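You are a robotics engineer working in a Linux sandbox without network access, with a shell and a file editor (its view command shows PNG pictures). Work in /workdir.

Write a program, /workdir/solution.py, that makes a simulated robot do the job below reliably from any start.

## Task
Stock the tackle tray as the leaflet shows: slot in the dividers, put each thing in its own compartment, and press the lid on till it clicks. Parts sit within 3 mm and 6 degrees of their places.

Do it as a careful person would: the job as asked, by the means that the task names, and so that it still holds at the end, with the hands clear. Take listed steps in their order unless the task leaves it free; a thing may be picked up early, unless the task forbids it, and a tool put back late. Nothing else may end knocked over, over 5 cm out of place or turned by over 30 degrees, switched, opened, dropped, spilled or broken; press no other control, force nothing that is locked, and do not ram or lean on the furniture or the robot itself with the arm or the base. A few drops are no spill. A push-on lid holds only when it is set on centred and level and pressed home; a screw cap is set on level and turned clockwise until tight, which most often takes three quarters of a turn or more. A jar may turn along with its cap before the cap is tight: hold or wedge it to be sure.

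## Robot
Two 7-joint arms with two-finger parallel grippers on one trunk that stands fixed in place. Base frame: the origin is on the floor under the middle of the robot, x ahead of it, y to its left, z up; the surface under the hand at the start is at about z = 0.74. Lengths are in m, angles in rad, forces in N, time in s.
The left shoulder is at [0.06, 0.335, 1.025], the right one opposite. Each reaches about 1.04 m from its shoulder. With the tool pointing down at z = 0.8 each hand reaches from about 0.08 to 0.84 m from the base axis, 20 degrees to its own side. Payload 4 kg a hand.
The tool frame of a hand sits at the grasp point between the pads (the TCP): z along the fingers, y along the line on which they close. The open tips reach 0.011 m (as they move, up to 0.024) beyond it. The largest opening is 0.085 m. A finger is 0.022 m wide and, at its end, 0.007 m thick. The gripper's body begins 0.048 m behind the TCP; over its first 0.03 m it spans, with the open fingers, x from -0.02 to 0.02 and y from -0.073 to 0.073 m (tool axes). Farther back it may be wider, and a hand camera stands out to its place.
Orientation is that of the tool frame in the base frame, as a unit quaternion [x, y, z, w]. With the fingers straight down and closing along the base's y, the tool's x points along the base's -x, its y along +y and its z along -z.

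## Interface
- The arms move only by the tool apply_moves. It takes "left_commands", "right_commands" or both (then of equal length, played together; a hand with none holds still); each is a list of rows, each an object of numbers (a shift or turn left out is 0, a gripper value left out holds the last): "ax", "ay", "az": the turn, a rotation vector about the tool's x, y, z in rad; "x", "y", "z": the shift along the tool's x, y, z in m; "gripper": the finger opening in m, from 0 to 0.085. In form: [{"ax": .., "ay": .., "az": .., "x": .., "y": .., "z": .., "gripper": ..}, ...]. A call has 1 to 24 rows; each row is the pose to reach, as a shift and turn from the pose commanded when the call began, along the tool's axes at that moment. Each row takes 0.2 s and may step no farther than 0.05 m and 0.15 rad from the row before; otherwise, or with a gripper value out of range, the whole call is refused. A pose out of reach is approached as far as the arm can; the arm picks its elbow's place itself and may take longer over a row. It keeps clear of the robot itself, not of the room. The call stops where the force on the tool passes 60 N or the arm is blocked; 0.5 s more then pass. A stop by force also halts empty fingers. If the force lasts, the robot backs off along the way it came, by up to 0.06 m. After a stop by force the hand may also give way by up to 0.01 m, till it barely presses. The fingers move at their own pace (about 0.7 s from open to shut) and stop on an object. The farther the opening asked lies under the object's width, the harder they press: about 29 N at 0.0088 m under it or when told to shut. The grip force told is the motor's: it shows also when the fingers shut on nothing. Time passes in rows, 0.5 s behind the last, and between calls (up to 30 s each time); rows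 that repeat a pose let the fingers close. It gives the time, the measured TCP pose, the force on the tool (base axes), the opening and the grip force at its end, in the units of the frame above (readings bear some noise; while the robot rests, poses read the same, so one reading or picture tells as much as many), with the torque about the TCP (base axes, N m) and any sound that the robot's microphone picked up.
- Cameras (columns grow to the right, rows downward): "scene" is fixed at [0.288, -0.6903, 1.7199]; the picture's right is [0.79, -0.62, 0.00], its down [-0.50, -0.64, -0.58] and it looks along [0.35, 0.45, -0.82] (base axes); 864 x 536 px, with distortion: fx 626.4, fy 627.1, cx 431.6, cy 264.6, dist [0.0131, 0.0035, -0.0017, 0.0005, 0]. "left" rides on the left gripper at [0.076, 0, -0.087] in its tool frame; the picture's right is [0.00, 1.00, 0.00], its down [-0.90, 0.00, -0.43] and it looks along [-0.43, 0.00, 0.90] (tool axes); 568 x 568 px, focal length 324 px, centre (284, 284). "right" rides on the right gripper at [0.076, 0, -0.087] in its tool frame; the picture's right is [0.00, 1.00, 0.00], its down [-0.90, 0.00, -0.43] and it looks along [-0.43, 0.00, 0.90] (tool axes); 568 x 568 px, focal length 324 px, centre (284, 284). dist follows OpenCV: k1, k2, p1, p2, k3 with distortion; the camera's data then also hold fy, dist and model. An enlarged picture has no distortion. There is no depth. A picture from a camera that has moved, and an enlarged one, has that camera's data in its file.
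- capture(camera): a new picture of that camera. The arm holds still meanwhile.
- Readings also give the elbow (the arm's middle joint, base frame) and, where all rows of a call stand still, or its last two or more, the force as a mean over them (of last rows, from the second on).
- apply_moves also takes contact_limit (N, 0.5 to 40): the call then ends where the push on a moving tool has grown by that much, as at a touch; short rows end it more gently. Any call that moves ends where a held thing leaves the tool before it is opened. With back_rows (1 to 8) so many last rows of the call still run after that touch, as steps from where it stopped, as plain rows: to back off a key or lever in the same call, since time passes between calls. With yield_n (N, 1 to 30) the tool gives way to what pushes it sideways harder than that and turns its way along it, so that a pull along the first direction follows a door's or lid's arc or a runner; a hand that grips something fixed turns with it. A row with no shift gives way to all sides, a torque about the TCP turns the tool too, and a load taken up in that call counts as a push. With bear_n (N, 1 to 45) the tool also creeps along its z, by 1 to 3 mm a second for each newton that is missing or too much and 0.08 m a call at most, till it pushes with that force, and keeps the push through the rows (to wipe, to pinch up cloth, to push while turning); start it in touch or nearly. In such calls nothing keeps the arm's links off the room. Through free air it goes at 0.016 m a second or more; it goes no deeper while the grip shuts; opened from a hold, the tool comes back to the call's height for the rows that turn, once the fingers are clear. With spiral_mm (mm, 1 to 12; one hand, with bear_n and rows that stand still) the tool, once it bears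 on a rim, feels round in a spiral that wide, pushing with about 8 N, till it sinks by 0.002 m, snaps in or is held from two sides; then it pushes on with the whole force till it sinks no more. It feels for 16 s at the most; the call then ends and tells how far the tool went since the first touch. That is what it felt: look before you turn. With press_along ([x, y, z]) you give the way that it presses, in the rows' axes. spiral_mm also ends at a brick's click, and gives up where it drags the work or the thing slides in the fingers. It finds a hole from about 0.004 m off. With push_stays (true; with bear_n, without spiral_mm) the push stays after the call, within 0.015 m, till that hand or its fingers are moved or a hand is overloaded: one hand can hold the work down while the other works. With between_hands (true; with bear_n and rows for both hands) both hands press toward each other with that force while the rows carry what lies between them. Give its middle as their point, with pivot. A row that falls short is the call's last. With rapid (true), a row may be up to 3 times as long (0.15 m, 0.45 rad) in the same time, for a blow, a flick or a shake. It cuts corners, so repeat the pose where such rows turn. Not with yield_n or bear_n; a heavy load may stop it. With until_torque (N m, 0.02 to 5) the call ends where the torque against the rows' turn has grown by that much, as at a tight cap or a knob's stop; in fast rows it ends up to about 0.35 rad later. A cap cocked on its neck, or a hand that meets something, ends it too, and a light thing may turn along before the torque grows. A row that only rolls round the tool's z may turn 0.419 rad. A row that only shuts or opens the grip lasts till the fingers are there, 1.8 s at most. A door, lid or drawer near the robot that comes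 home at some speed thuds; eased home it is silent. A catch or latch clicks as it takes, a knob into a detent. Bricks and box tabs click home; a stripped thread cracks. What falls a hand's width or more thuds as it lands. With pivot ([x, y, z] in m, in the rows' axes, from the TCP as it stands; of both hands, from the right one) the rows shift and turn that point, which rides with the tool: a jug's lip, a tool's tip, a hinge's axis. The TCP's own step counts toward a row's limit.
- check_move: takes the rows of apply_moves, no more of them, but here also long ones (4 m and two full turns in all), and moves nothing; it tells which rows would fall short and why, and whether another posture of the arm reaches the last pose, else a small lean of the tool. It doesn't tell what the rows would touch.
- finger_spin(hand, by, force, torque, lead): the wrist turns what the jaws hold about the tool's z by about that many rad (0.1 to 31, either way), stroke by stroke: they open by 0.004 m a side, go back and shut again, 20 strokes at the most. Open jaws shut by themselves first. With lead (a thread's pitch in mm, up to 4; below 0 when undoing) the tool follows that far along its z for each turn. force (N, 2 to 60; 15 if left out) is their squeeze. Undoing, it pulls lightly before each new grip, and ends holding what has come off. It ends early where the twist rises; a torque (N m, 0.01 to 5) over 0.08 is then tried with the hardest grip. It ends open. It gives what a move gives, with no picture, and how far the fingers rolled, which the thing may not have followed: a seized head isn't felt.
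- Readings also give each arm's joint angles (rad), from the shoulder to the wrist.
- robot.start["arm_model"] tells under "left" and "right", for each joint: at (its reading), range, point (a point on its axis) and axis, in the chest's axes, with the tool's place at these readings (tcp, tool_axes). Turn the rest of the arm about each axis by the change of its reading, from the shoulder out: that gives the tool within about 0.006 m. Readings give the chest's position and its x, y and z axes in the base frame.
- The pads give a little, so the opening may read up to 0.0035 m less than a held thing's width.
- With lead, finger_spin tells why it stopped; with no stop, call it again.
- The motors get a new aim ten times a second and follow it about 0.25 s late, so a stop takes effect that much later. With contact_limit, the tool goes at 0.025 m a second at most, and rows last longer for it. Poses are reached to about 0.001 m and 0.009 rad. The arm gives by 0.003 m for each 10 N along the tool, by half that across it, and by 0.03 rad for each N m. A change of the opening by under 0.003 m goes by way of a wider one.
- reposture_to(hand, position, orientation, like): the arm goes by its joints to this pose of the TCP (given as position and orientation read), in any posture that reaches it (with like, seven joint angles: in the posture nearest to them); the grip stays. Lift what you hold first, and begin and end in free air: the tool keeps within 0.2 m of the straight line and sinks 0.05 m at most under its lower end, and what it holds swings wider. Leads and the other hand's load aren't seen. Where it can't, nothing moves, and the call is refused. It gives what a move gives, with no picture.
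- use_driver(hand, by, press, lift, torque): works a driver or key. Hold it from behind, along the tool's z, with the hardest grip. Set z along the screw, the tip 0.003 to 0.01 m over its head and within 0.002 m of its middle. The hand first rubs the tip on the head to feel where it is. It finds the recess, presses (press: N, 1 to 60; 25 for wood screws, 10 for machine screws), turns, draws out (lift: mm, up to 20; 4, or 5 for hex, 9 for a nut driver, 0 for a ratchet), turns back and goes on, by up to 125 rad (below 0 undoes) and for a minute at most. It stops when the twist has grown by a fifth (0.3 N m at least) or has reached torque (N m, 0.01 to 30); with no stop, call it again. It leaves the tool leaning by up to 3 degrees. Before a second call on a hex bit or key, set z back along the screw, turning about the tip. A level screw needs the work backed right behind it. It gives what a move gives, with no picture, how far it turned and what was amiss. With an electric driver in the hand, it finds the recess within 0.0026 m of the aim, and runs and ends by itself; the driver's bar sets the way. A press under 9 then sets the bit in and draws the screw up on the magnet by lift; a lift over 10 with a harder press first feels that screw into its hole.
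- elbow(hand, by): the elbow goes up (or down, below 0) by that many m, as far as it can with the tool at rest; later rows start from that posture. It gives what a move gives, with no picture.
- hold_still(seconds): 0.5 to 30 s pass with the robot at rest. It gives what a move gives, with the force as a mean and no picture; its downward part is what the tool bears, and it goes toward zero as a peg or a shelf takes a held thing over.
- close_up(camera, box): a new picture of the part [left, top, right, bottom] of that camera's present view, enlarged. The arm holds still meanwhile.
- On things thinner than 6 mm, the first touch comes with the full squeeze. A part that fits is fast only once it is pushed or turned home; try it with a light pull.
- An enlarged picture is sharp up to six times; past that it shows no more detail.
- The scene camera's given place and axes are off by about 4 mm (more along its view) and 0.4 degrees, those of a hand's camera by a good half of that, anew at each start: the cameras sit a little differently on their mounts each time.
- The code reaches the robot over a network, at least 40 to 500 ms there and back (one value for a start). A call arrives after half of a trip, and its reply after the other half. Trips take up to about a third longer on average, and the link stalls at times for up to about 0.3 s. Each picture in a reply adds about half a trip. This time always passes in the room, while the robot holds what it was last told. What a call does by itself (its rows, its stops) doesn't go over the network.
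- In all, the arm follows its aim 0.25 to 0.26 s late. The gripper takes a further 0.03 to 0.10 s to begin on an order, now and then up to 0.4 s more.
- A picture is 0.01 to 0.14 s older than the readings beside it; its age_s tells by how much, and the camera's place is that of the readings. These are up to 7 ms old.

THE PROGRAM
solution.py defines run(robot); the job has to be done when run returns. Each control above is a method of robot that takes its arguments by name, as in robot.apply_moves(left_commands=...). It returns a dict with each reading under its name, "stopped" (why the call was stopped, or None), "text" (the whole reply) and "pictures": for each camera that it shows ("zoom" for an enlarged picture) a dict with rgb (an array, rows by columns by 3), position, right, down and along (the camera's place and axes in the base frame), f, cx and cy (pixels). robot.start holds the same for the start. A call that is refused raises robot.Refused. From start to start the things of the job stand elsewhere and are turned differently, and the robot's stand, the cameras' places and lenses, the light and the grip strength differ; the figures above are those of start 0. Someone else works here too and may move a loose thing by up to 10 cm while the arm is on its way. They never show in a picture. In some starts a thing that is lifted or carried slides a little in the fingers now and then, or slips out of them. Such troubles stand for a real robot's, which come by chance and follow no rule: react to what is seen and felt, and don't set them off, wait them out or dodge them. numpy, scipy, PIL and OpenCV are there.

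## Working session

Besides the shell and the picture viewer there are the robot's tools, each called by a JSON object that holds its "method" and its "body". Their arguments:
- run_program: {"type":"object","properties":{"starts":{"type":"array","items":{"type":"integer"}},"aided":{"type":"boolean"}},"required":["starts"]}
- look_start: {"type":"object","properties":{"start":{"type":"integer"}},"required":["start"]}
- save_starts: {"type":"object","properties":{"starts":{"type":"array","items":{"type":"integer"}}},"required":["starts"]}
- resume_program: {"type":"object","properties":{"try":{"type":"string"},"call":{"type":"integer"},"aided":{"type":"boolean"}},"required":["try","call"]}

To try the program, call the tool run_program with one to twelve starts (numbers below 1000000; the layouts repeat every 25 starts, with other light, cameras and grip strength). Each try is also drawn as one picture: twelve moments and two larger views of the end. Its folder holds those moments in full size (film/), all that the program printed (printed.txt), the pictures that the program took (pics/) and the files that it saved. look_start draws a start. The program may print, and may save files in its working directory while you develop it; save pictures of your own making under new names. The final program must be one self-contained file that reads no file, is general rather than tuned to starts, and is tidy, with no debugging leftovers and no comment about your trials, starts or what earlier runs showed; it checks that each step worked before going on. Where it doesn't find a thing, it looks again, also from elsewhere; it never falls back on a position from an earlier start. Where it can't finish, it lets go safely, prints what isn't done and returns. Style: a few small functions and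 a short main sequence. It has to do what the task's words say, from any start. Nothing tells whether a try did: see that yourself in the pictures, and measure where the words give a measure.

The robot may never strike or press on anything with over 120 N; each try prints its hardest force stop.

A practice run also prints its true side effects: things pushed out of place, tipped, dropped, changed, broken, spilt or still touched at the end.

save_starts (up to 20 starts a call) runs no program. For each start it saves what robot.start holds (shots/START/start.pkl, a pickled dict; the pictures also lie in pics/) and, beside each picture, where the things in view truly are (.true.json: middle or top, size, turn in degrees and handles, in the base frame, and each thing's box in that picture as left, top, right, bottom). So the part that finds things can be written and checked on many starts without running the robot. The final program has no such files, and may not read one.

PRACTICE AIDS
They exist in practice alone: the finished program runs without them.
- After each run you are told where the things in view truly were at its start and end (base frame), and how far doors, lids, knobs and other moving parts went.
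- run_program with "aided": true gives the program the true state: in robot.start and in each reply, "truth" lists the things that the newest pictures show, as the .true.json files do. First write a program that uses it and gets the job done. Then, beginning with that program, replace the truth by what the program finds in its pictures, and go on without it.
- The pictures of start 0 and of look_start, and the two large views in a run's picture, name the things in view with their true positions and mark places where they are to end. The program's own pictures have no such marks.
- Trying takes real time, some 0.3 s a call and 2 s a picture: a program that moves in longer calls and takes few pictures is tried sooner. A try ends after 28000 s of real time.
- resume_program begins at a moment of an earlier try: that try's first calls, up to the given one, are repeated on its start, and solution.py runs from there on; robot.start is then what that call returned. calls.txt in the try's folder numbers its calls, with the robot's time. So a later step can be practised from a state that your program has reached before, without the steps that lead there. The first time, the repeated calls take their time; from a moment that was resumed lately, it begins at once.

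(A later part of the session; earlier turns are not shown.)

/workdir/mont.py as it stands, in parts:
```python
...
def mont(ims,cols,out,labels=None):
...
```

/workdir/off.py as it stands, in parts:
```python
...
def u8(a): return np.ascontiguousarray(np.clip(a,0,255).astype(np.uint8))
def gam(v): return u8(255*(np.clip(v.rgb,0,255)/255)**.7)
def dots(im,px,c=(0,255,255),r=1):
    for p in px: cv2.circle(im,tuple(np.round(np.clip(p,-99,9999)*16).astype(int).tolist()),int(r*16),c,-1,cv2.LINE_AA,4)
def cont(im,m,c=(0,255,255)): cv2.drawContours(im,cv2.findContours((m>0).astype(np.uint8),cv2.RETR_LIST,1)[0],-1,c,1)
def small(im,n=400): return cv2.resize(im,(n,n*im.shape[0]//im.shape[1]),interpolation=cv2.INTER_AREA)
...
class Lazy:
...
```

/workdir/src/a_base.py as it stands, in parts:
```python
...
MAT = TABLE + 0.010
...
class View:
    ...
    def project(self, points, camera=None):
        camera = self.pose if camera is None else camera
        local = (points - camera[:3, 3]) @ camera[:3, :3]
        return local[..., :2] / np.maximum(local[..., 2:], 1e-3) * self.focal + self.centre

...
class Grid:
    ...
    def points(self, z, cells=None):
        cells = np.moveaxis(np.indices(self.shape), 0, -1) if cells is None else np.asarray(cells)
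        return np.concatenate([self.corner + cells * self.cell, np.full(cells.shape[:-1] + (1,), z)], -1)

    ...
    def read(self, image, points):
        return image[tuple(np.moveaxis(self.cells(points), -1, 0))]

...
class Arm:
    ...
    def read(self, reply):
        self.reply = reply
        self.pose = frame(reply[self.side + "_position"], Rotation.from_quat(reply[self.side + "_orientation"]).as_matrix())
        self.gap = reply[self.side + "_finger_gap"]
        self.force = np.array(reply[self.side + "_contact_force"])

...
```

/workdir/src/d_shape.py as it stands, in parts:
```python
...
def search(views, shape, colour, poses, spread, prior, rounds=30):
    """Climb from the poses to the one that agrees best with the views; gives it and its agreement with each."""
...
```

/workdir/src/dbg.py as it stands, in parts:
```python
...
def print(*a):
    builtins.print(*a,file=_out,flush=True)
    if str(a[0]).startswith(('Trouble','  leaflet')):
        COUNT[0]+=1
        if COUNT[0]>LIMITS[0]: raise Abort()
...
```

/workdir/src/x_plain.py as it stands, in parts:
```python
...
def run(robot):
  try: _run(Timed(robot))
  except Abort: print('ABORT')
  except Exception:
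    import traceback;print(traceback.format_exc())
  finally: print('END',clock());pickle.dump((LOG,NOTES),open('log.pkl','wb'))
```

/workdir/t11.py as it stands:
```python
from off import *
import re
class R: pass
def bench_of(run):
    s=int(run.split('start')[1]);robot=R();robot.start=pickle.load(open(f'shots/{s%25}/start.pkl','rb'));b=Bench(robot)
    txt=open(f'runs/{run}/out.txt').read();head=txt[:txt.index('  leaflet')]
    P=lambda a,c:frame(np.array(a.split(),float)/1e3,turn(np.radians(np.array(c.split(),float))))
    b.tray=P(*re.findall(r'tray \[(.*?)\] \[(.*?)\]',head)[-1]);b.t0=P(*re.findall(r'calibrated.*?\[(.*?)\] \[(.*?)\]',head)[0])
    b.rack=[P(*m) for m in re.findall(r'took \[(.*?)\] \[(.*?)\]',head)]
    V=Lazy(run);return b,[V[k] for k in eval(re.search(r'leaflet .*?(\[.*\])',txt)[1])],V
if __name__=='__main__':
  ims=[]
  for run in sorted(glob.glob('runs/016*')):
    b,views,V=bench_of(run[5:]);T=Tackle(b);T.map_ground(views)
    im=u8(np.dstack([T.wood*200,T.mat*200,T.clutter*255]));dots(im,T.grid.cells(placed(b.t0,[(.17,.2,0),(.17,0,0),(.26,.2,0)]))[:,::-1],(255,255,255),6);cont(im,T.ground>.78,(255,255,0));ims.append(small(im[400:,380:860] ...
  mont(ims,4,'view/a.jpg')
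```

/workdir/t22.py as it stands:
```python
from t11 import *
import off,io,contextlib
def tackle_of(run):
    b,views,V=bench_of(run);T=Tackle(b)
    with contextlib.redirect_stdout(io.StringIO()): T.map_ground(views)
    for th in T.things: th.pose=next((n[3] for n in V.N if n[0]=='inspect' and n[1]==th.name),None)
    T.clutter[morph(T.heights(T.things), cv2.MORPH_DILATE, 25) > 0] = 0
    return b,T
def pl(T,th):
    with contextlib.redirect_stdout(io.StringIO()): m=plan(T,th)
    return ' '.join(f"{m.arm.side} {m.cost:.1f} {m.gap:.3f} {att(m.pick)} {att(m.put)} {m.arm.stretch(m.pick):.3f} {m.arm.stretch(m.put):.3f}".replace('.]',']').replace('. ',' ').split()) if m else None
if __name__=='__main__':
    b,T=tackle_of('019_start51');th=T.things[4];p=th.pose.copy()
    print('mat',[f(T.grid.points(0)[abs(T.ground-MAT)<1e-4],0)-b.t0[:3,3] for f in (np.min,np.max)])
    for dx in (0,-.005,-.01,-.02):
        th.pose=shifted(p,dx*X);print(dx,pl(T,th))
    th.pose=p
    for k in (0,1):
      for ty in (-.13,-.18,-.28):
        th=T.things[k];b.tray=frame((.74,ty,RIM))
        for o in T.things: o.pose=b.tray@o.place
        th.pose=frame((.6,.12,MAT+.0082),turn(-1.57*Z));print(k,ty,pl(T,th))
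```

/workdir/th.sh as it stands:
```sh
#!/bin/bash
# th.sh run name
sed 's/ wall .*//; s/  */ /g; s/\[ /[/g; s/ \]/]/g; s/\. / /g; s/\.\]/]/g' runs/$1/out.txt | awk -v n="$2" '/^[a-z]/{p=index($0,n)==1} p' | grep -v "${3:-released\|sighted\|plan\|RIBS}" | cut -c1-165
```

```bash
cd /workdir && cat > hist.py <<'E'
import sys,re,glob
def hist(run,sel):
    out={};name=None
    for l in open(run+'/out.txt'):
        m=re.match(r'([a-z ]+) (12|27|inf) \d',l)
        if m: name=m[1];continue
        if l.startswith(('lid','divider')): name=None
        if not name: continue
        o=out.setdefault(name,[]);B=[[float(x) for x in b.replace(',',' ').split()] for b in re.findall(r'\[([-\d., e+]*)\]',l)]
        if l.startswith('  inspect'): o.append('t'+re.search(r'tilt (\d+)',l)[1]+('' if sum(B[-1])/4>.52 and (B[-1][1]+B[-1][3])/2>.66 else f'?{B[0][0]:.0f}'))
        elif l.startswith('  move'): o.append(f"[{l.split()[1][0]}{float(l.split()[2]):.0f} g{float(l.split()[3])*1e3:.0f} {B[1][1]:.0f},{B[1][2]:.0f}>{B[3][1]:.0f},{B[3][2]:.0f}]")
        elif l.startswith('  laid'): o.append('L' if B[0][2]<6 else 'Lx')
        elif l.startswith('  error'): o.append('e'+'/'.join(l.split()[1:3]))
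        elif l.startswith('  drag '): o.append('DRAG')
        elif l.startswith('  leaflet'): o.append('SEEK')
        elif l.startswith('Trouble'): o.append('!'+'_'.join(l.split('.')[0].split()[-2:]))
    for n,o in out.items():
        if sel(n,o): print(run.split('start')[1],n,':',' '.join(o))
for r in sorted(glob.glob(f'runs/{sys.argv[1]}*')):
    hist(r,lambda n,o:(sum(x[0] in '[D' for x in o)>2 or any(x[0] in '!S' for x in o)) and not (r.endswith('021_start79') and n=='blue minnow'))
E
python hist.py 021
```

```text
76 split shot pot : t0 [r0 g47 0,-6>-0,-6] !has_moved t159?113 SEEK t0 [r0 g47 0,0>0,-0] L t1 e11.4/0.7 DRAG t1 e11.4/1.2 DRAG t1 e11.3/0.7 DRAG t1 e11.4/1.1 DRAG t1 e11.3/0.7 DRAG t1 e11.4/1.0 t1 e11.5/1.2
76 second sinker : t110 t110 [r12 g34 0,-52>0,46] t1 [r0 g34 0,0>0,-1] !slipped_out t127?202 SEEK t0 [r0 g34 0,-6>-0,-6] L t1 e0.4/0.7 t0 e0.4/0.3
77 swivel pot : t166?105 SEEK t2 [r1 g47 0,-11>-1,-10] L t0 e7.7/0.3 DRAG t0 e7.7/0.3 DRAG t0 e7.7/0.3 DRAG t0 e7.7/0.1 DRAG t1 e7.6/0.6 DRAG t0 e7.6/0.1 t0 e7.5/0.2
77 split shot pot : t81 [l6 g47 0,-40>0,40] !slipped_out t0 [r0 g47 0,0>0,-0] L t0 e5.6/0.1 DRAG t0 e3.8/0.1 DRAG t0 e0.6/0.4 t0 e1.0/0.4
77 second sinker : t0 [l9 g28 0,-40>0,-40] !slipped_out t0?148 SEEK t0 t0 t0 DRAG t0 DRAG t1 [l14 g34 0,-23>0,-23] t2 [r0 g34 0,0>0,-2] L t0 e1.0/0.2 t1 e1.0/0.9
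77 first sinker : t97?153 SEEK t0 [r2 g34 0,0>-0,-0] L t0 e0.2/0.1 t0 e0.4/0.1
77 second bobber : t171?164 SEEK t2 [r0 g43 0,0>0,-2] L t1 e2.7/1.3 DRAG t2 e2.2/2.0 t0 e2.8/0.3 DRAG t1 e0.9/1.4
77 first bobber : t158?177 SEEK t2 [l2 g43 0,11>0,14] L t1 e0.8/1.2 t0 e0.8/0.4
77 yellow crankbait : t11 [r3 g40 6,-6>-5,-1] !slipped_out t92?201 SEEK t170 t169 t156 [l36 g40 -6,-57>-3,46] t176 [l38 g40 3,-57>0,46] t0 [r-0 g40 0,-6>0,-6] L t0 e1.1/0.4 t0 e1.3/0.0
77 blue minnow : t65?222 SEEK t4 t4 [r17 g33 -3,-57>0,-57] t1 [r-0 g33 6,-0>5,-1] L t3 e0.6/3.0 t2 e0.6/2.2
79 split shot pot : t0 [r0 g47 0,0>0,-0] !slipped_out t92?90 SEEK t1 [r0 g47 0,0>0,1] L t0 e0.9/0.3 t1 e1.0/1.2
79 second sinker : t1 [l4 g34 0,0>0,0] t0 [r0 g34 0,0>0,-0] !slipped_out t0?109 SEEK t1 [r0 g34 0,0>-1,-1] L t0 e1.0/0.1 t0 e1.9/0.4
80 swivel pot : t2 [r1 g47 0,-11>0,-13] L t0 e5.8/0.3 DRAG t0 e5.5/0.4 DRAG t0 e4.7/0.3 DRAG t0 e0.2/0.1
82 swivel pot : t24 [r0 g47 0,-23>0,1] L t0 e9.5/0.2 DRAG t0 e9.3/0.1 DRAG t0 e9.2/0.3 DRAG t0 e9.3/0.4 DRAG t0 e9.2/0.2 DRAG t0 e9.5/0.1
82 split shot pot : t22 [l0 g47 0,-17>0,4] L t0 e6.6/0.2 DRAG t0 e6.9/0.4 DRAG t1 e0.6/1.2
82 blue minnow : t122 t122 t122 [l33 g33 14,0>-14,-0] t58 [r18 g33 14,0>-14,-0] t35 [r14 g33 14,0>-14,-0] t2 [l0 g33 -6,0>-5,2] L t0 e0.7/0.5
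83 swivel pot : t174?107 SEEK SEEK t148?120 SEEK SEEK t163?133 SEEK SEEK t152?146 SEEK SEEK t149?159 SEEK SEEK t167?172 SEEK SEEK
86 swivel pot : t1 [l4 g47 0,0>0,0] t1 [r0 g47 0,0>-0,1] L t0 e5.5/0.1 DRAG t1 e4.5/1.0 DRAG t0 e1.6/0.5 t2 e1.8/1.8
86 split shot pot : t0 [r0 g47 0,0>-0,0] L t0 e9.5/0.5 DRAG t0 e10.2/0.1 DRAG t1 e10.4/0.6 DRAG t0 e10.1/0.2 DRAG t0 e9.5/0.4 DRAG t0 e10.2/0.4 t0 e10.3/0.4
86 yellow crankbait : t0 [l4 g40 0,0>0,0] t0 [r0 g40 0,0>-0,-0] !has_moved t107?174 SEEK t1 [l3 g40 -9,11>-8,12] L t0 e2.5/1.7 t0 e2.5/1.4
86 pink minnow : t1 [l6 g63 -3,0>-3,0] !proper_hold !slipped_out t0 t2 [l9 g27 -6,0>-3,0] !slipped_out t1 [l11 g63 -3,0>-3,0] !proper_hold !slipped_out t20 [l15 g63 -17,0>3,0] !proper_hold !slipped_out t20 [l16 g33 -17,-0>3,0] t2 [r0 g27 3,0>2,-2] L t2 e1.0/2.0 t2 e1.0/2.1
86 blue minnow : t59 t58 [l19 g23 23,-17>-6,-23] t35 [l12 g33 -14,0>14,0] t3 [r-0 g33 6,6>8,5] L t1 e0.5/1.5 t0 e0.6/0.2
87 swivel pot : t0 [r0 g47 0,0>-0,-0] L t1 e3.3/0.5 DRAG t1 e4.4/1.4 DRAG t1 e4.4/1.0 DRAG t0 e4.9/0.4 DRAG t1 e3.3/0.6 DRAG t1 e0.7/1.0 t1 e1.7/0.7
87 split shot pot : t2 [r0 g47 0,0>0,2] L t1 e12.1/1.4 DRAG t2 e12.1/1.9 DRAG t0 e11.7/0.2 DRAG t2 e11.7/1.6 DRAG t2 e11.6/1.6 DRAG t2 e12.2/1.8 t1 e12.8/1.4
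87 green crankbait : t3 [r8 g30 -6,-17>-3,-18] !proper_hold !slipped_out t2 t2 [r10 g40 -6,-23>-4,-23] !proper_hold !slipped_out t1 [l12 g40 -14,-0>-11,0] t0 [r0 g40 0,0>-0,0] L t0 e0.8/1.1 t0 e1.4/1.2
91 first bobber : t1 [l2 g43 0,17>0,17] !it_was t34 [l3 g43 -11,-17>-1,16] L t3 e0.9/2.6
91 green crankbait : t3 t2 [r12 g34 0,-40>0,-40] !slipped_out t98?239 SEEK t168 t167 [l32 g40 0,52>6,-57] !slipped_out t101 [l33 g40 -14,0>9,-11] !has_moved
91 yellow crankbait : t0 [r1 g40 0,-6>-0,-5] !has_moved t81?181 SEEK t0 [l6 g40 0,0>0,0] t0 [r-0 g40 0,0>-0,-0] L t0 e0.2/0.2
91 blue minnow : t1 [l5 g33 0,0>0,0] t3 [r0 g33 0,0>3,-1] !slipped_out t90?219 SEEK SEEK t138 t118
94 swivel pot : t21 [r1 g47 0,-29>0,-8] L t1 e3.6/1.1 DRAG t0 e3.7/0.4 DRAG t1 e4.3/0.8 DRAG t1 e1.3/0.6
95 blue minnow : t27 t35 [r21 g33 -6,0>-14,-0] t36 [l13 g45 -11,0>14,0] t3 [r-0 g33 3,6>5,7] L t1 e0.8/0.6
97 first sinker : t0 [r0 g34 0,0>0,-0] L t0 e0.8/0.3 t0 e2.9/0.0 [r3 g28 0,0>-0,0] !met_something t0 e2.7/0.2 [r3 g28 0,0>0,-0] L t0 e1.9/0.3 t0 e1.9/0.4
97 second bobber : t2 [r0 g43 0,0>-0,-2] !has_moved t166?129 SEEK t2 [r0 g43 0,0>-0,-2] L t2 e0.8/1.7 t2 e0.9/2.3 t2 e0.9/1.5
97 yellow crankbait : t2 [r0 g40 -3,0>-3,-2] !slipped_out t66?161 SEEK t167 t168 t168 [l31 g40 3,52>3,-57] t3 [r0 g52 3,-0>-0,-1] L t0 e1.1/0.6 t0 e1.1/0.2 t0 e1.0/0.3
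97 blue minnow : t139 t140 t141 [r48 g23 0,-52>-14,-57] t106 [l31 g33 -14,0>14,0] t31 [l13 g33 -11,0>14,0] t0 [r-0 g33 -3,0>-3,0] L t0 e1.0/0.5 t0 e1.0/0.6 t2 e0.6/2.5
```

```bash
cd /workdir && ./th.sh 021_start76 "split shot" | sed -n 9,30p; ./th.sh 021_start80 "swivel" | head -32;  echo; echo 019; ./th.sh 019_start35 "swivel" | head -20; for r in runs/019* runs/021*; do for n in swivel "split shot"; do ./th.sh ${r#runs/} "$n" xxx | grep -A4 "laid" | grep "laid\|released\|error" | head -3 | tr '\n' ' ' | sed "s/^/${r#runs/} /; s/released//" | cut -c1-150; echo; done; done | grep laid
```

```text
split shot pot 12 2 t 726
 inspect right [116, 117] [572.5 72 761.5] [-0.24 -0.45 -176.16] tilt 0 moved [2.06 1.52 8.54] [0.49 1 0.83 0.93]
 move right 0.1 0.047 pick [573 72 786] [60 0 0] put [671 -247 789] [-90 0 -0]
 track [118] [-0.45 -0.01 -0.73 0.29 0.02 0.07] [0.71 0.9]
 took 32.7 [0.5 0.15 -0.16 0.99 -1.74 -2.42] [0 0.3 0.1]
 track [120, 121] [0.03 0.29 0.4 0.3 1.08 0.72] [0.33 0.67 0.38 0.68]
 laid [-0.65 -0.52 -1.86] [0 -0.4 -0.6] 32.7 []
split shot pot 12 3 t 778
 inspect right [122, 123] [659.4 -246.6 765.7] [0.82 -0.22 122.15] tilt 1 moved [-11.4 -0.08 0.66] [0.51 0.89 0.55 1.05]
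 error 11.4 0.7 [-0.38 11.37 0.66 0.36 -0.61 32.6]
 drag right -1.5 0.0165 [660 -247 801] [90 0 0] [11.38 0.29 0] 0.0 [0.09 -0.18 7.44] [-0.2 -0.3 0.8]
split shot pot 12 4 t 795
 inspect right [124, 125] [659.4 -246.6 765.3] [-1.7 0.57 -178.49] tilt 1 moved [0.01 -0.07 -0.34] [0.6 1.06 0.57 0.94]
 error 11.4 1.2 [-0.41 11.39 0.32 0.58 -1.15 92]
 drag right -1.5 0.0165 [660 -247 801] [90 0 0] [11.39 0.31 0] 0.0 [0 0.07 7.75] [-0.1 0.3 0.5]
split shot pot 12 5 t 818
 inspect right [126, 127] [659.7 -246.7 766.1] [-0.03 0.71 -17.7] tilt 1 moved [0.25 -0.04 0.79] [0.6 1.07 0.55 0.93]
 error 11.3 0.7 [-0.39 11.32 1.12 0.56 0.61 -107.24]
 drag right -1.5 0.0165 [660 -247 801] [90 0 0] [11.33 0.3 0] 0.0 [0.21 0.27 6.98] [-0.1 -1.4 1.1]
split shot pot 12 6 t 842
 inspect right [128, 129] [659.5 -246.4 765.7] [0.72 0.94 77.01] tilt 1 moved [-0.23 0.21 -0.38] [0.6 1.05 0.57 0.95]
 error 11.4 1.1 [-0.36 11.43 0.74 1.09 0.15 -12.54]
swivel pot 12 0 t 494
 inspect left [76, 77] [446.3 332.3 751.7] [-0.5 1.72 88.36] tilt 2 moved [-0.77 -1.26 1.51] [0.87 1.12 0.85 1.08]
 move right 1.3 0.047 pick [445 330 776] [60 0 -11] put [623 -191 789] [-90 0 -13]
 track [78] [-0.74 0.07 -0.52 0.46 -0.1 0.18] [0.75 0.98]
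 took 32.6 [0.87 1.62 0.61 -6.28 2.6 5.33] [0.6 0.6 -0.3]
 track [80, 81] [0.7 -0.96 0.14 -0.81 -1.66 -0.41] [0.78 0.66 0.6 0.55]
 laid [-0.83 0.01 -2.97] [-0.4 0.6 0.2] 32.6 []
swivel pot 12 1 t 564
 inspect right [82, 83] [616.5 -194.8 765.4] [0.34 0.22 171.28] tilt 0 moved [-6.47 0.09 0.36] [0.9 1.08 0.88 1.1]
 error 5.8 0.3 [0.05 5.85 0.36 0.29 -0.06 81.6]
 drag right -1.8 0.0231 [614 -195 800] [90 -6 0] [5.85 -0.08 0] 0.0 [-0.65 -0.5 10.06] [0.7 0.1 -0.4]
swivel pot 12 2 t 585
 inspect right [84, 85] [616.9 -195 765.1] [0.37 0.41 -154.07] tilt 0 moved [0.4 -0.14 -0.24] [0.91 1.13 0.91 1.08]
 error 5.5 0.4 [-0.2 5.51 0.13 -0.48 -0.02 116.15]
 drag right -1.5 0.0165 [617 -195 800] [90 0 0] [5.51 0.18 0] 0.0 [-0.59 -0.28 -0.04] [0.8 -0.7 0.1]
 dragged [-0.41 -0.78 0.5] [-1.6 -0.3 2.6]
swivel pot 12 3 t 616
 inspect right [86, 87] [617.8 -195.7 765.9] [-0.27 0.02 -19.74] tilt 0 moved [0.89 -0.74 0.73] [0.9 1.12 0.91 1.11]
 error 4.7 0.3 [-0.77 4.6 0.85 -0.2 0.24 -109.51]
 drag right -1.7 0.0231 [619 -196 801] [90 3 0] [4.6 0.75 0] 0.0 [1.18 -0.22 -0.32] [-0.5 -1.6 1.5]
 dragged [0.5 0.05 0.3] [0 -1 2.6]
swivel pot 12 4 t 647
 inspect right [88, 89] [622.5 -194.9 765.4] [-0.02 -0.07 -72.46] tilt 0 moved [4.69 0.79 -0.47] [0.9 1.15 0.91 1.1]
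 error 0.2 0.1 [-0.17 -0.18 0.38 -0.09 -0.04 -162.22]

019
swivel pot 10 0 t 373
 inspect left [62, 63] [618.7 197.7 761.7] [-0.12 0.21 155.62] tilt 0 moved [5.26 -0.64 6.38] [0.89 1.09 0.86 1.08]
 move right 2.5 0.047 pick [614 196 788] [15 0 -17] put [573 -240 792] [-90 0 -17]
 track [64] [0.24 0.97 0.26 0.13 -0.08 0.17] [0.8 1.06]
 took 32.5 [0.97 -0.77 0.64 1.79 5.97 -0.37] [0.3 -0.4 0.2]
 track [66, 67] [-0.37 -0.06 -0.29 -0.84 0.67 -0.49] [0.75 0.66 0.52 0.61]
 laid [0.41 -0.22 -2.28] [-0.2 0 -0.9] 32.5 []
swivel pot 10 1 t 453
 inspect right [68, 69] [574.1 -242.8 766] [0.05 0.38 -173.28] tilt 0 moved [0.44 2.06 1.05] [0.85 1.11 0.82 1.11]
 error 2.3 0.3 [2.13 -0.93 1.05 -0.22 -0.18 96.69]
swivel pot 10 0 t 1365
 inspect right [168, 169] [567.6 -242.6 765.6] [-0.31 -0.33 -136.77] tilt 0 moved [-6.49 0.24 -0.4] [0.8 1.11 0.84 1.13]
 error 2.3 0.4 [2 -1.08 0.65 0.44 0.01 133.58]
019_start28  laid [0.23 0.12 -2.1] [-0.4 0.4 0.2] 32.3 []   0.037 0.0371  error 1.2 0.3 [-0.31 -1.12 0.75 -0.24 -0.41 177.71] 
019_start28  laid [1.47 -0.16 -1.53] [0.7 0.3 -0.7] 32.0 []   0.037 0.0371  error 4.8 0.1 [4.05 2.59 0.88 -0.12 0.06 -34.16] 
019_start29  laid [0.12 0.48 -2.95] [1 -0.2 0.3] 32.8 []   0.037 0.0371  error 0.5 0.1 [-0.4 -0.28 0.15 0.12 -0.06 98.1] 
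019_start29  laid [-1.29 -1.46 -1.19] [0.9 -0.3 0.8] 32.4 []   0.037 0.0369  error 6.1 0.2 [-2.34 -5.67 -0.91 0.15 0.28 -153.58] 
019_start31  laid [-0.32 0.65 -1.78] [0.1 0.8 -1] 32.5 []   0.037 0.037  error 11.4 2.8 [4.04 10.61 0.79 2.17 -2.28 91.58] 
019_start31  laid [-0.12 1.69 -1.7] [-0.2 -0.7 -0.1] 32.3 []   0.037 0.0369  error 9.2 0.3 [-0.01 -9.2 -0.35 -0.3 0.21 141.14] 
019_start33  laid [0.38 0.05 -0.58] [0.7 -0.1 -0.7] 32.5 []   0.037 0.0372  error 4.6 0.3 [-0.31 -4.63 0.08 0.3 -0.12 -36.29] 
019_start33  laid [-0.07 -0.86 -1.76] [0 -0.1 0] 32.4 []   0.037 0.0371  error 1.8 0.1 [-1.63 0.86 -0.78 -0 0.08 -3.38] 
019_start34  laid [0.06 0.6 -2.67] [-0.6 0.3 -0.6] 31.6 []   0.037 0.0373  error 3.0 0.1 [-2.43 1.75 0.65 0.12 -0.06 84.06] 
019_start34  laid [0.26 0.09 -2.91] [-0.2 0 -0.5] 32.2 []   0.037 0.0372  error 0.6 1.2 [-0.6 -0.01 -0.11 0.74 -1.2 -104.29] 
019_start35  laid [0.41 -0.22 -2.28] [-0.2 0 -0.9] 32.5 []   0.037 0.0371  error 2.3 0.3 [2.13 -0.93 1.05 -0.22 -0.18 96.69] 
019_start35  laid [-0.03 -0.98 -1.61] [0.3 0 -0.8] 32.2 []   0.037 0.0371  error 1.1 0.0 [-1.1 -0.23 0.17 0.02 -0.04 43.95] 
019_start37  laid [0.08 -0.18 -1.59] [0.7 0.7 0.8] 32.4 []   0.037 0.0371  error 0.4 0.2 [0.02 -0.35 0.6 -0.16 0.2 -93.01] 
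019_start37  laid [0.87 -0.06 -1.48] [-0.1 0.3 0.1] 32.5 []   0.037 0.0367  error 0.6 0.2 [-0.02 -0.58 -0.53 0.17 -0.09 -115.02] 
019_start47  laid [-0.41 -0.07 -2.01] [0.1 0 0.9] 32.2 []   0.037 0.0377  error 1.9 0.1 [0.44 1.84 0.42 -0.14 -0.05 96.43] 
019_start51  laid [-0.55 1.4 -2.6] [-0.4 0.1 0.1] 32.3 []   0.037 0.0372  error 1.3 0.3 [1.12 0.67 1.12 0.18 0.36 114.36] 
019_start51  laid [0.03 -0.28 -2.83] [1 0.8 0.7] 32.0 []   0.037 0.0364  error 0.8 1.0 [-0.82 0.05 0.05 0.04 -1.08 -76.95] 
019_start52  laid [1.35 0.9 -2.52] [-0.8 0.4 0.3] 32.1 []   0.037 0.0379  error 1.5 0.2 [1.44 0.23 0.74 0.17 0.05 -7.92] 
019_start52  laid [-0.43 0.4 -2.82] [0.1 0.5 -0.1] 32.1 []   0.037 0.0365  error 2.3 0.7 [2.29 -0.05 0.46 0.67 0.3 3.93] 
021_start76  laid [-0.31 0.75 -2.45] [-0.1 -0.2 -0.1] 32.8 []   0.037 0.0372  error 1.9 0.4 [1.28 -1.38 0.47 -0.28 0.34 40.48] 
021_start76  laid [-0.65 -0.52 -1.86] [0 -0.4 -0.6] 32.7 []   0.037 0.0368  error 11.4 0.7 [-0.38 11.37 0.66 0.36 -0.61 32.6] 
021_start77  laid [0.29 -0.07 -1.45] [0.5 0.3 -0.8] 32.8 []   0.037 0.0373  error 7.7 0.3 [0.8 7.67 0.84 -0.34 -0.06 46.64] 
021_start77  laid [-0.04 -0.39 -1.26] [-0.5 0.2 -0.4] 32.7 []   0.037 0.0375  error 5.6 0.1 [2.17 -5.11 0.01 -0.09 0.12 124.33] 
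021_start79  laid [0.45 -0.18 -2.21] [0.6 0.5 -0.3] 32.2 []   0.037 0.0373  error 1.5 0.0 [-1.38 -0.46 -0.18 -0.05 -0.02 -55.45] 
021_start79  laid [-0.1 1.45 -1.65] [0.4 0 -0.9] 32.8 []   0.037 0.0374  error 0.9 0.3 [0.84 0.2 -0.12 0.12 -0.25 -84.8] 
021_start80  laid [-0.83 0.01 -2.97] [-0.4 0.6 0.2] 32.6 []   0.037 0.0371  error 5.8 0.3 [0.05 5.85 0.36 0.29 -0.06 81.6] 
021_start80  laid [-0.5 -0.31 -1.48] [2.2 -0.4 1.3] 32.5 []   0.037 0.0354  error 2.2 0.4 [-0.17 -2.22 -0.23 -0.36 -0.25 0.49] 
021_start82  laid [0.39 0.16 -1.66] [1.1 -0.2 -1.1] 32.7 []   0.037 0.0368  error 9.5 0.2 [1.75 9.33 0.82 0.2 0.12 -141.88] 
021_start82  laid [-0.19 0.02 -1.77] [-0.2 -0.5 0.1] 32.6 []   0.037 0.0374  error 6.6 0.2 [3.02 5.88 0.58 0.22 -0.05 135.54] 
021_start86  laid [-0.2 0.17 -1.15] [0.1 -0.7 -0.1] 32.8 []   0.037 0.0367  error 5.5 0.1 [3.03 -4.57 0.78 -0.09 -0.01 48.57] 
021_start86  laid [0.38 -0.25 -2.04] [0.3 -0.1 -0.1] 32.9 []   0.037 0.0369  error 9.5 0.5 [-1.17 9.46 0.92 0.31 -0.37 -6.04] 
021_start87  laid [0.68 0.28 -1.18] [-1 -1 -0.2] 32.5 []   0.037 0.0374  error 3.3 0.5 [-0.97 3.14 1.16 0.43 0.33 5.05] 
021_start87  laid [0.29 -0.41 -2.24] [-1.1 0 -0.3] 32.9 []   0.037 0.0374  error 12.1 1.4 [2.96 11.71 1.25 1.42 0.96 -130.31] 
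021_start91  laid [-0.46 -0.18 -2.68] [-0.4 -0.8 -0.4] 32.5 []   0.037 0.0369  error 0.9 0.4 [0.23 -0.88 1.01 -0.12 0.33 2.61] 
021_start91  laid [-0.21 0.01 -1.8] [0.7 0.8 -0.2] 32.3 []   0.037 0.0369  error 2.3 1.2 [0.5 2.21 1.33 -0.04 -1.21 26.78] 
021_start94  laid [-0.13 0.32 -2.2] [-0.4 -0.7 -1] 32.3 []   0.037 0.0377  error 3.6 1.1 [0.79 3.49 1 0.74 0.87 26.11] 
021_start94  laid [0.56 -0.07 -1.33] [-0.1 1 -0.8] 33.0 []   0.037 0.0373  error 4.2 0.4 [0.53 4.12 1.03 0.05 -0.39 85.25] 
021_start95  laid [-0.01 0.06 -2.04] [0.9 -0.1 -0.8] 32.9 []   0.037 0.0369  error 3.0 0.9 [0.11 -2.97 1.14 -0.53 0.77 -34.03] 
021_start95  laid [0.09 0.14 -2.14] [1.7 0.5 0.2] 32.9 []   0.037 0.0373  error 4.8 0.3 [-1.33 4.58 0.25 -0.03 -0.26 -33.82] 
021_start97  laid [-0.39 -0.26 -2.42] [0.3 -0.1 -0.5] 32.1 []   0.037 0.0377  error 0.5 0.3 [-0.21 -0.41 0.29 -0.5 -0.04 -178.18] 
021_start97  laid [-0.43 0.09 -2.29] [-0.3 -0.2 -1.1] 32.4 []   0.037 0.0368  error 1.5 0.0 [-0.49 1.46 0.99 0 -0.02 -76.2] 
```

```bash
cd /workdir && cat > dr.py <<'E'
import sys,re,glob
for r in sorted(sum((glob.glob(f'runs/{a}*') for a in sys.argv[1:]),[])):
    L=open(r+'/out.txt').read().split('\n');name=None
    B=lambda l:[[float(x) for x in b.replace(',',' ').split()] for b in re.findall(r'\[([-\d., e+]*)\]',l)]
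    for i,l in enumerate(L):
        m=re.match(r'([a-z ]+) \S+ -?\d',l)
        if m and l[0]!=' ': name=m[1]
        if l.startswith('  drag ') and L[i+1].startswith('  dragged'):
            j=next((k for k in range(i,len(L)) if L[k].startswith('  inspect')),None)
            if j is None or name=='divider': continue
            b=B(l);w=l.split()
            print(r[5:8],r.split('start')[1],name.split()[-1],'g',round(float(w[3])*1e3),[int(x) for x in b[1]],'way',[round(x,1) for x in b[2][:2]],'got',[round(x,1) for x in B(L[j])[3][:2]],'touch',b[3][2],b[4][2],'end',B(L[i+1])[0][2],B(L[i+1])[1])
E
python dr.py 019 021 | tr -d ,
```

```text
019 28 pot g 23 [75 0 0] way [2.6 -4.0] got [2.2 -4.3] touch -0.94 0.0 end 0.6 [0.1 -1.0 3.5]
019 29 pot g 16 [59 0 0] way [-5.7 2.4] got [-5.7 1.0] touch 0.94 0.2 end 0.3 [-1.8 0.2 4.5]
019 31 pot g 10 [-91 0 0] way [-9.2 0.1] got [-5.3 0.4] touch 0.07 -1.2 end 0.8 [-0.6 -0.2 2.0]
019 31 pot g 23 [-91 3 0] way [-3.7 -0.3] got [-5.1 -0.7] touch 1.36 0.9 end 0.2 [0.1 -0.1 1.8]
019 31 crankbait g 18 [-92 0 0] way [1.2 -2.6] got [0.1 -3.3] touch -3.25 0.4 end 0.2 [-1.3 0.7 2.7]
019 33 pot g 16 [90 0 0] way [-4.6 0.3] got [-6.8 -0.9] touch 0.23 0.8 end 0.3 [0.8 -0.3 2.3]
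019 34 bobber g 20 [-75 0 0] way [2.8 0.8] got [1.1 2.4] touch -0.97 -0.2 end 0.6 [-1.3 -0.1 4.1]
019 34 bobber g 20 [45 3 -6] way [1.7 -1.5] got [1.6 -0.7] touch -2.07 1.0 end 0.2 [-0.5 0.3 2.2]
019 34 bobber g 14 [0 0 0] way [0.1 -0.7] got [0.3 -0.3] touch -3.07 0.4 end 0.1 [-0.5 1.1 2.5]
019 34 bobber g 14 [30 3 0] way [0.4 -0.6] got [0.1 0.1] touch -0.03 1.0 end 0.4 [-0.8 0.6 2.6]
019 34 bobber g 14 [-30 3 0] way [-0.2 -0.6] got [0.3 0.2] touch -2.05 0.2 end 0.5 [0.6 -1.1 1.7]
019 44 pot g 10 [-29 0 0] way [2.6 4.1] got [2.6 0.9] touch -0.56 1.1 end 0.2 [-0.3 -0.1 0.4]
019 44 pot g 16 [1 0 0] way [-0.0 3.5] got [-13.6 1.8] touch -4.36 0.7 end 0.1 [-0.6 1.6 4.3]
019 44 pot g 10 [91 0 0] way [13.5 1.5] got [-4.2 1.9] touch -2.5 -0.2 end 0.8 [0.6 -0.4 7.2]
019 51 crankbait g 18 [89 0 0] way [2.1 -1.6] got [4.0 -1.5] touch -5.03 0.5 end -0.0 [0.8 -0.4 3.6]
019 51 crankbait g 18 [-21 0 -34] way [25.0 0.0] got [14.0 -1.7] touch 5.73 0.3 end 2.1 [1.0 1.7 9.0]
019 52 bobber g 20 [60 0 0] way [-1.8 0.9] got [-1.5 4.5] touch -5.35 0.3 end 1.1 [0.5 1.2 4.1]
019 52 bobber g 20 [0 6 0] way [-0.2 -3.8] got [0.5 -1.6] touch -1.37 0.2 end -0.2 [1.9 1.5 2.3]
019 52 bobber g 20 [0 3 0] way [-0.4 -4.2] got [-1.1 -1.8] touch -1.29 0.3 end 0.1 [0.7 1.6 3.6]
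019 52 bobber g 20 [0 3 0] way [-0.4 -3.6] got [-0.3 -1.4] touch -1.37 0.6 end 0.0 [-0.6 1.7 2.7]
019 52 bobber g 20 [0 3 0] way [-0.3 -3.8] got [-0.5 -2.2] touch -1.64 1.0 end 0.3 [1.2 1.7 4.8]
021 77 pot g 16 [-57 0 0] way [-5.0 -2.4] got [-1.8 -0.5] touch -0.05 0.7 end 0.5 [0.8 0.0 0.0]
021 77 pot g 23 [-57 0 0] way [-3.3 -1.9] got [-2.8 -1.6] touch 0.26 0.7 end 0.7 [0.4 0.4 -0.2]
021 77 bobber g 20 [3 -6 0] way [-0.5 2.7] got [-1.1 2.2] touch -1.57 0.3 end 1.0 [0.3 -2.1 2.3]
021 77 sinker g 14 [-42 3 -23] way [24.5 4.9] got [13.2 6.7] touch -10.14 -0.1 end 0.1 [-0.2 0.4 -0.1]
021 77 sinker g 14 [-42 6 -23] way [20.8 13.9] got [18.3 16.9] touch -9.19 -0.3 end -0.3 [0.3 -0.7 2.2]
021 77 bobber g 9 [18 0 0] way [-0.8 2.7] got [-0.4 1.9] touch -1.77 0.9 end 0.9 [0.8 0.3 1.1]
021 80 pot g 16 [90 0 0] way [5.5 0.2] got [0.9 -0.7] touch -0.04 0.1 end 0.5 [-1.6 -0.3 2.6]
021 80 pot g 23 [90 3 0] way [4.6 0.8] got [4.7 0.8] touch -0.32 1.5 end 0.3 [0.0 -1.0 2.6]
021 82 pot g 16 [60 0 0] way [5.9 -3.0] got [-0.5 0.1] touch 2.46 0.0 end -0.6 [0.0 -0.4 -0.6]
021 82 pot g 16 [60 0 0] way [6.3 -2.9] got [5.5 -3.1] touch -0.6 0.2 end 0.6 [-0.9 2.1 5.9]
021 86 pot g 23 [-60 6 0] way [-4.6 -3.0] got [-0.6 -0.4] touch 0.9 0.6 end 0.5 [0.4 -1.0 -0.7]
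021 86 pot g 23 [-60 0 0] way [-3.7 -2.6] got [-2.4 -2.0] touch -1.1 -0.3 end 0.1 [0.0 0.6 1.5]
021 87 pot g 23 [-75 -6 0] way [3.1 1.0] got [0.0 0.5] touch -0.01 -0.1 end 0.3 [-0.4 -0.5 0.2]
021 87 pot g 23 [90 6 0] way [4.4 0.2] got [-0.0 -0.1] touch 4.04 0.7 end -0.4 [0.0 -0.7 0.4]
021 87 pot g 23 [90 6 0] way [4.4 0.2] got [-0.6 0.7] touch 0.23 0.0 end 0.4 [-0.3 1.0 -0.2]
021 87 pot g 16 [90 0 0] way [4.8 -0.4] got [1.8 0.6] touch -0.87 0.9 end 0.4 [-0.2 -0.2 0.0]
021 87 pot g 23 [75 3 0] way [3.2 -0.8] got [1.4 -1.0] touch -0.45 0.3 end 0.4 [0.0 0.2 0.7]
021 94 pot g 23 [75 0 0] way [3.5 -0.8] got [-1.6 -0.2] touch 3.17 -0.7 end -0.0 [0.1 -0.6 -0.9]
021 94 pot g 23 [75 3 0] way [3.6 -0.9] got [-0.9 -0.3] touch -0.49 0.6 end -0.1 [0.3 0.2 0.1]
021 94 pot g 23 [90 3 0] way [4.3 -0.4] got [3.2 -0.8] touch -0.96 0.8 end 0.9 [-0.1 -0.7 0.7]
021 94 pot g 23 [90 0 0] way [4.1 -0.6] got [3.6 -0.9] touch -0.95 0.6 end -0.0 [-1.0 1.1 3.1]
021 95 pot g 23 [90 0 0] way [-3.0 -0.1] got [-3.1 0.3] touch -1.51 0.7 end 0.7 [0.2 -0.8 0.1]
021 95 pot g 16 [105 0 0] way [4.6 1.3] got [2.3 0.1] touch -0.32 0.6 end 0.5 [-0.8 -0.6 2.6]
```

```bash
cd /workdir && ./th.sh 021_start86 "pink" | head -42; ./th.sh 021_start87 "green" | head -24; ./th.sh 021_start91 "green" | head -40
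```

```text
pink minnow 12 0 t 1330
 inspect left [187, 188] [637.7 293.4 747.3] [0.04 -0.92 22.17] tilt 1 moved [-4.56 3.26 -13.5] [1.01 0.96 0.84 0.9]
 move left 6.3 0.063 pick [641 296 768] [22 -3 0] put [553 82 778] [90 -3 0]
 track [189] [-0.14 -0.22 0.83 -0.04 0.09 -0.01] [0.82 0.97]
Trouble: the fingers took no proper hold at [645.6 294 779.4] [680.7 -410.2 996.6] t 1355.8
pink minnow 12 1 t 1356
Trouble: what was held slipped out at [645 294.9 806.6] [680.7 -410.2 996.6] t 1356.8
pink minnow 12 2 t 1357
 inspect left [192, 193] [638.9 292.3 748.6] [-0.16 -0.22 15.66] tilt 0 moved [1.18 -1.04 1.36] [0.83 0.96 0.98 0.94]
pink minnow 27 0 t 1512
 inspect left [209, 210] [639.7 292.2 747.8] [-2 1.32 15.1] tilt 2 moved [0.75 -0.08 -0.84] [0.98 0.97 0.85 0.95]
 move left 9.2 0.027 pick [643 295 767] [15 -6 0] put [553 82 778] [90 -3 0]
 track [211] [-0.5 -0.09 0.71 -0.04 0.39 -0.19] [0.77 0.94]
Trouble: what was held slipped out at [644.3 293.9 779.4] [688.3 -411 996.7] t 1538.2
pink minnow 27 1 t 1538
 inspect left [214, 215] [640.7 289.5 748.4] [-1.04 -0.58 14.26] tilt 1 moved [1.03 -2.7 0.56] [0.84 0.95 1.04 0.99]
 move left 11.0 0.063 pick [644 291 768] [14 -3 0] put [553 82 777] [90 -3 0]
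 track [216] [0.3 0.11 0.57 -0.17 0.42 -0.1] [0.83 0.98]
Trouble: the fingers took no proper hold at [650 287 779.6] [688.5 -410.2 996.5] t 1575.8
pink minnow 27 2 t 1576
Trouble: what was held slipped out at [645.9 291.7 795.1] [688.5 -410.2 996.5] t 1576.8
pink minnow 27 3 t 1577
 inspect left [219, 220] [641.6 288.6 747.5] [-19.78 -3.69 14.95] tilt 20 moved [0.87 -0.98 -0.91] [0.96 1 1.07 0.81]
 move left 15.2 0.063 pick [644 295 770] [15 -17 0] put [555 82 781] [90 3 0]
 track [221] [-0.09 -0.19 0.54 -0.17 0.49 -0.07] [0.86 0.98]
Trouble: the fingers took no proper hold at [645.6 293.2 778.9] [689 -409.5 997.5] t 1615.8
pink minnow 27 4 t 1616
Trouble: what was held slipped out at [647.3 293.2 800.9] [689 -409.5 997.5] t 1616.9
pink minnow 27 5 t 1617
 inspect left [224, 225] [643.1 285.9 748.2] [-19.5 -2.03 13.55] tilt 20 moved [1.5 -2.63 0.72] [0.97 1 1.03 0.88]
 move left 16.2 0.033 pick [646 292 770] [14 -17 -0] put [555 82 781] [90 3 0]
 track [226] [-0.17 -0.47 0.78 -0.09 0.58 -0.11] [0.86 1]
 took 18.5 [-0.1 -0.6 0.87 -1.14 -0.46 -7.64] [0 0 0.3]
 staged [-0.7 0.43 -0.67] [-0.3 -0.7 0.4] 18.5
pink minnow 27 6 t 1668
 inspect right [227, 228] [553.5 78.7 757.1] [0.2 -2.33 89.2] tilt 2 moved [0.69 -0.41 -1.19] [0.87 1.06 0.92 0.98]
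 move right 0.4 0.027 pick [553 83 776] [-91 3 0] put [746 -187 781] [-90 2 -2]
 track [229] [0.72 -0.26 0.46 0.07 -0.29 -0.07] [0.91 0.98]
 took 18.4 [-1.28 0.58 0.17 -3.29 6.77 0.6] [0.3 0.3 0.6]
 track [231, 232] [1.11 -1.11 0.71 -0.98 2.22 0.59] [0.75 0.78 0.39 0.36]
 laid [0.51 -0.1 -0.14] [-0.1 -0.1 0.8] 18.0 []
pink minnow 27 7 t 1719
green crankbait 12 0 t 1539
 inspect left [210, 211] [427.8 282.8 749.4] [1.59 3.8 173.37] tilt 3 moved [-1.25 0.63 -2.24] [0.74 1.06 0.83 1.07]
 move right 7.6 0.03 pick [409 287 772] [-7 -6 -17] put [638 -199 786] [-90 -3 -18]
 track [212] [0.31 0.41 0.27 0.05 0.02 -0.69] [0.73 1.04]
Trouble: the fingers took no proper hold at [420.4 566.9 983.2] [408.1 287.7 779.5] t 1577.5
green crankbait 12 1 t 1578
Trouble: what was held slipped out at [420.4 566.9 983.2] [406.5 285.6 791] t 1578.7
green crankbait 12 2 t 1579
 inspect left [215, 216] [434.6 284 749.3] [1.48 2.6 175.57] tilt 2 moved [6.76 1.23 -0.12] [0.77 1.06 0.79 1.1]
green crankbait 27 0 t 1888
 inspect left [246, 247] [434.9 284.1 749.2] [0.91 2.95 175.04] tilt 2 moved [0.33 0.05 -0.07] [0.76 1.04 0.8 1.08]
 move right 9.6 0.04 pick [415 287 771] [-5 -6 -23] put [635 -197 785] [-89 -4 -23]
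 track [248] [0.57 0.45 0.13 0.03 -0.22 -0.55] [0.74 1.05]
Trouble: the fingers took no proper hold at [419.3 568.8 982] [414.5 289.2 778.1] t 1927.6
green crankbait 27 1 t 1928
Trouble: what was held slipped out at [419.3 568.8 982] [414 283.6 790.5] t 1928.8
green crankbait 27 2 t 1929
 inspect left [251, 252] [443.4 283.1 749.3] [0.73 0.18 168.67] tilt 1 moved [8.51 -0.91 0.12] [0.81 1.05 0.8 1.11]
 move left 11.6 0.04 pick [431 290 770] [-11 -14 -0] put [507 82 780] [-90 -11 0]
 track [253] [-0.3 -0.19 0.31 -0.17 -0.02 -0.31] [0.7 1.02]
 took 24.1 [0.87 -0.53 -1.5 2.33 0.41 -0] [0.5 0.4 1.9]
 staged [-0.84 -0.83 1.99] [0.7 -0.2 -0.5] 24.1
green crankbait 27 3 t 1985
 inspect right [254, 255] [501.3 68 760] [-0.05 -0.01 90.17] tilt 0 moved [-0.48 -0.55 0.38] [0.83 1.11 0.82 1.07]
green crankbait 12 0 t 1167
 inspect left [174, 175] [827.3 -1.9 750.4] [-2.71 0.71 61.93] tilt 3 moved [0.02 2 -4.46] [0.7 1.04 0.72 1.05]
green crankbait 27 0 t 1700
 inspect left [234, 235] [828 -1.5 749.7] [-2.07 -0.37 63.45] tilt 2 moved [0.77 0.37 -0.73] [0.7 1.07 0.68 1.02]
 move right 11.6 0.034 pick [829 0 769] [63 0 -40] put [524 -11 778] [90 0 -40]
 track [236] [-0.14 -0.34 -0.18 0.01 -0.05 0.04] [0.75 1.03]
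 took 25.7 [0.81 -1.21 0.5 -4.9 -4.92 -0.87] [0.7 0.1 -0.6]
Trouble: what was held slipped out at [419.2 570 977.2] [525.1 -12.8 851.2] t 1738.9
green crankbait 27 1 t 1739
 inspect right [239, 240] [507.8 -9.4 784.6] [66.28 85.43 -71.34] tilt 98 moved [-17.44 6.02 24.6] [-0.23 0.17 -0.15 1.03]
 leaflet 0.16500000000000004 0.18699999999999994 [241]
green crankbait 27 2 t 1776
 inspect right [242, 243] [658.9 -1.1 759.7] [-118.28 -120.31 8.46] tilt 168 moved [-0.44 -1.64 6.84] [0.99 1.04 1.03 1.04]
green crankbait inf 0 t 1818
 inspect right [246, 247] [658.9 -1 759.8] [-117.66 -120.02 8.23] tilt 167 moved [0.04 0.05 0.12] [0.96 1.04 1.02 1.01]
 move left 32.0 0.04 pick [659 27 775] [91 0 52] put [523 16 801] [-90 6 -57]
 track [248] [0.09 -0.54 -0.48 -0.35 -0.09 -0.11] [0.39 0.75]
 took 24.3 [0.79 -0.62 -0.34 -4.82 1.76 4.48] [0.4 -0.6 -0.4]
Trouble: what was held slipped out at [586.9 22.1 860.5] [646.9 -573.4 993] t 1869.0
green crankbait inf 1 t 1869
 inspect right [251, 252] [630.3 -28.8 764.3] [-93.93 36.27 -6.36] tilt 101 moved [48.64 -25.72 4.26] [0.55 0.82 0.49 0.61]
 move left 32.8 0.04 pick [644 -31 780] [-29 -14 0] put [526 -4 781] [75 9 -11]
 track [253] [5.52 0.53 0.52 0.06 0.9 0.14] [0.39 0.71]
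Trouble: the green crankbait has moved at [647 -24.3 809.4] [647.4 -573.6 991.5] t 1912.2
ABORT
END
```

```bash
cd /workdir && cat > t24.py <<'E'
from t22 import *
ims=[]
for run,ks in (('021_start86',(187,189)),('021_start87',(210,212))):
    b,T=tackle_of(run);V=Lazy(run);vs=bench_of(run)[1]
    c=max(cv2.findContours((T.ground>.745).astype(np.uint8).T.copy(),0,1)[0],key=len)[:,0]
    for v in [V[k] for k in ks]+[vs[3]]:
        im=gam(v);dots(im,v.project(T.grid.points(MAT,c[::4])));ims.append(small(im,330))
    im=u8(np.dstack([T.wood*200,T.mat*200,T.clutter*255]));cont(im,T.ground>.745,(255,255,0));ims.append(small(im[:600,420:1020][::-1,::-1].copy(),330))
mont(ims,4,'view/a.jpg')
E
python t24.py
```

```text
(no output)
```

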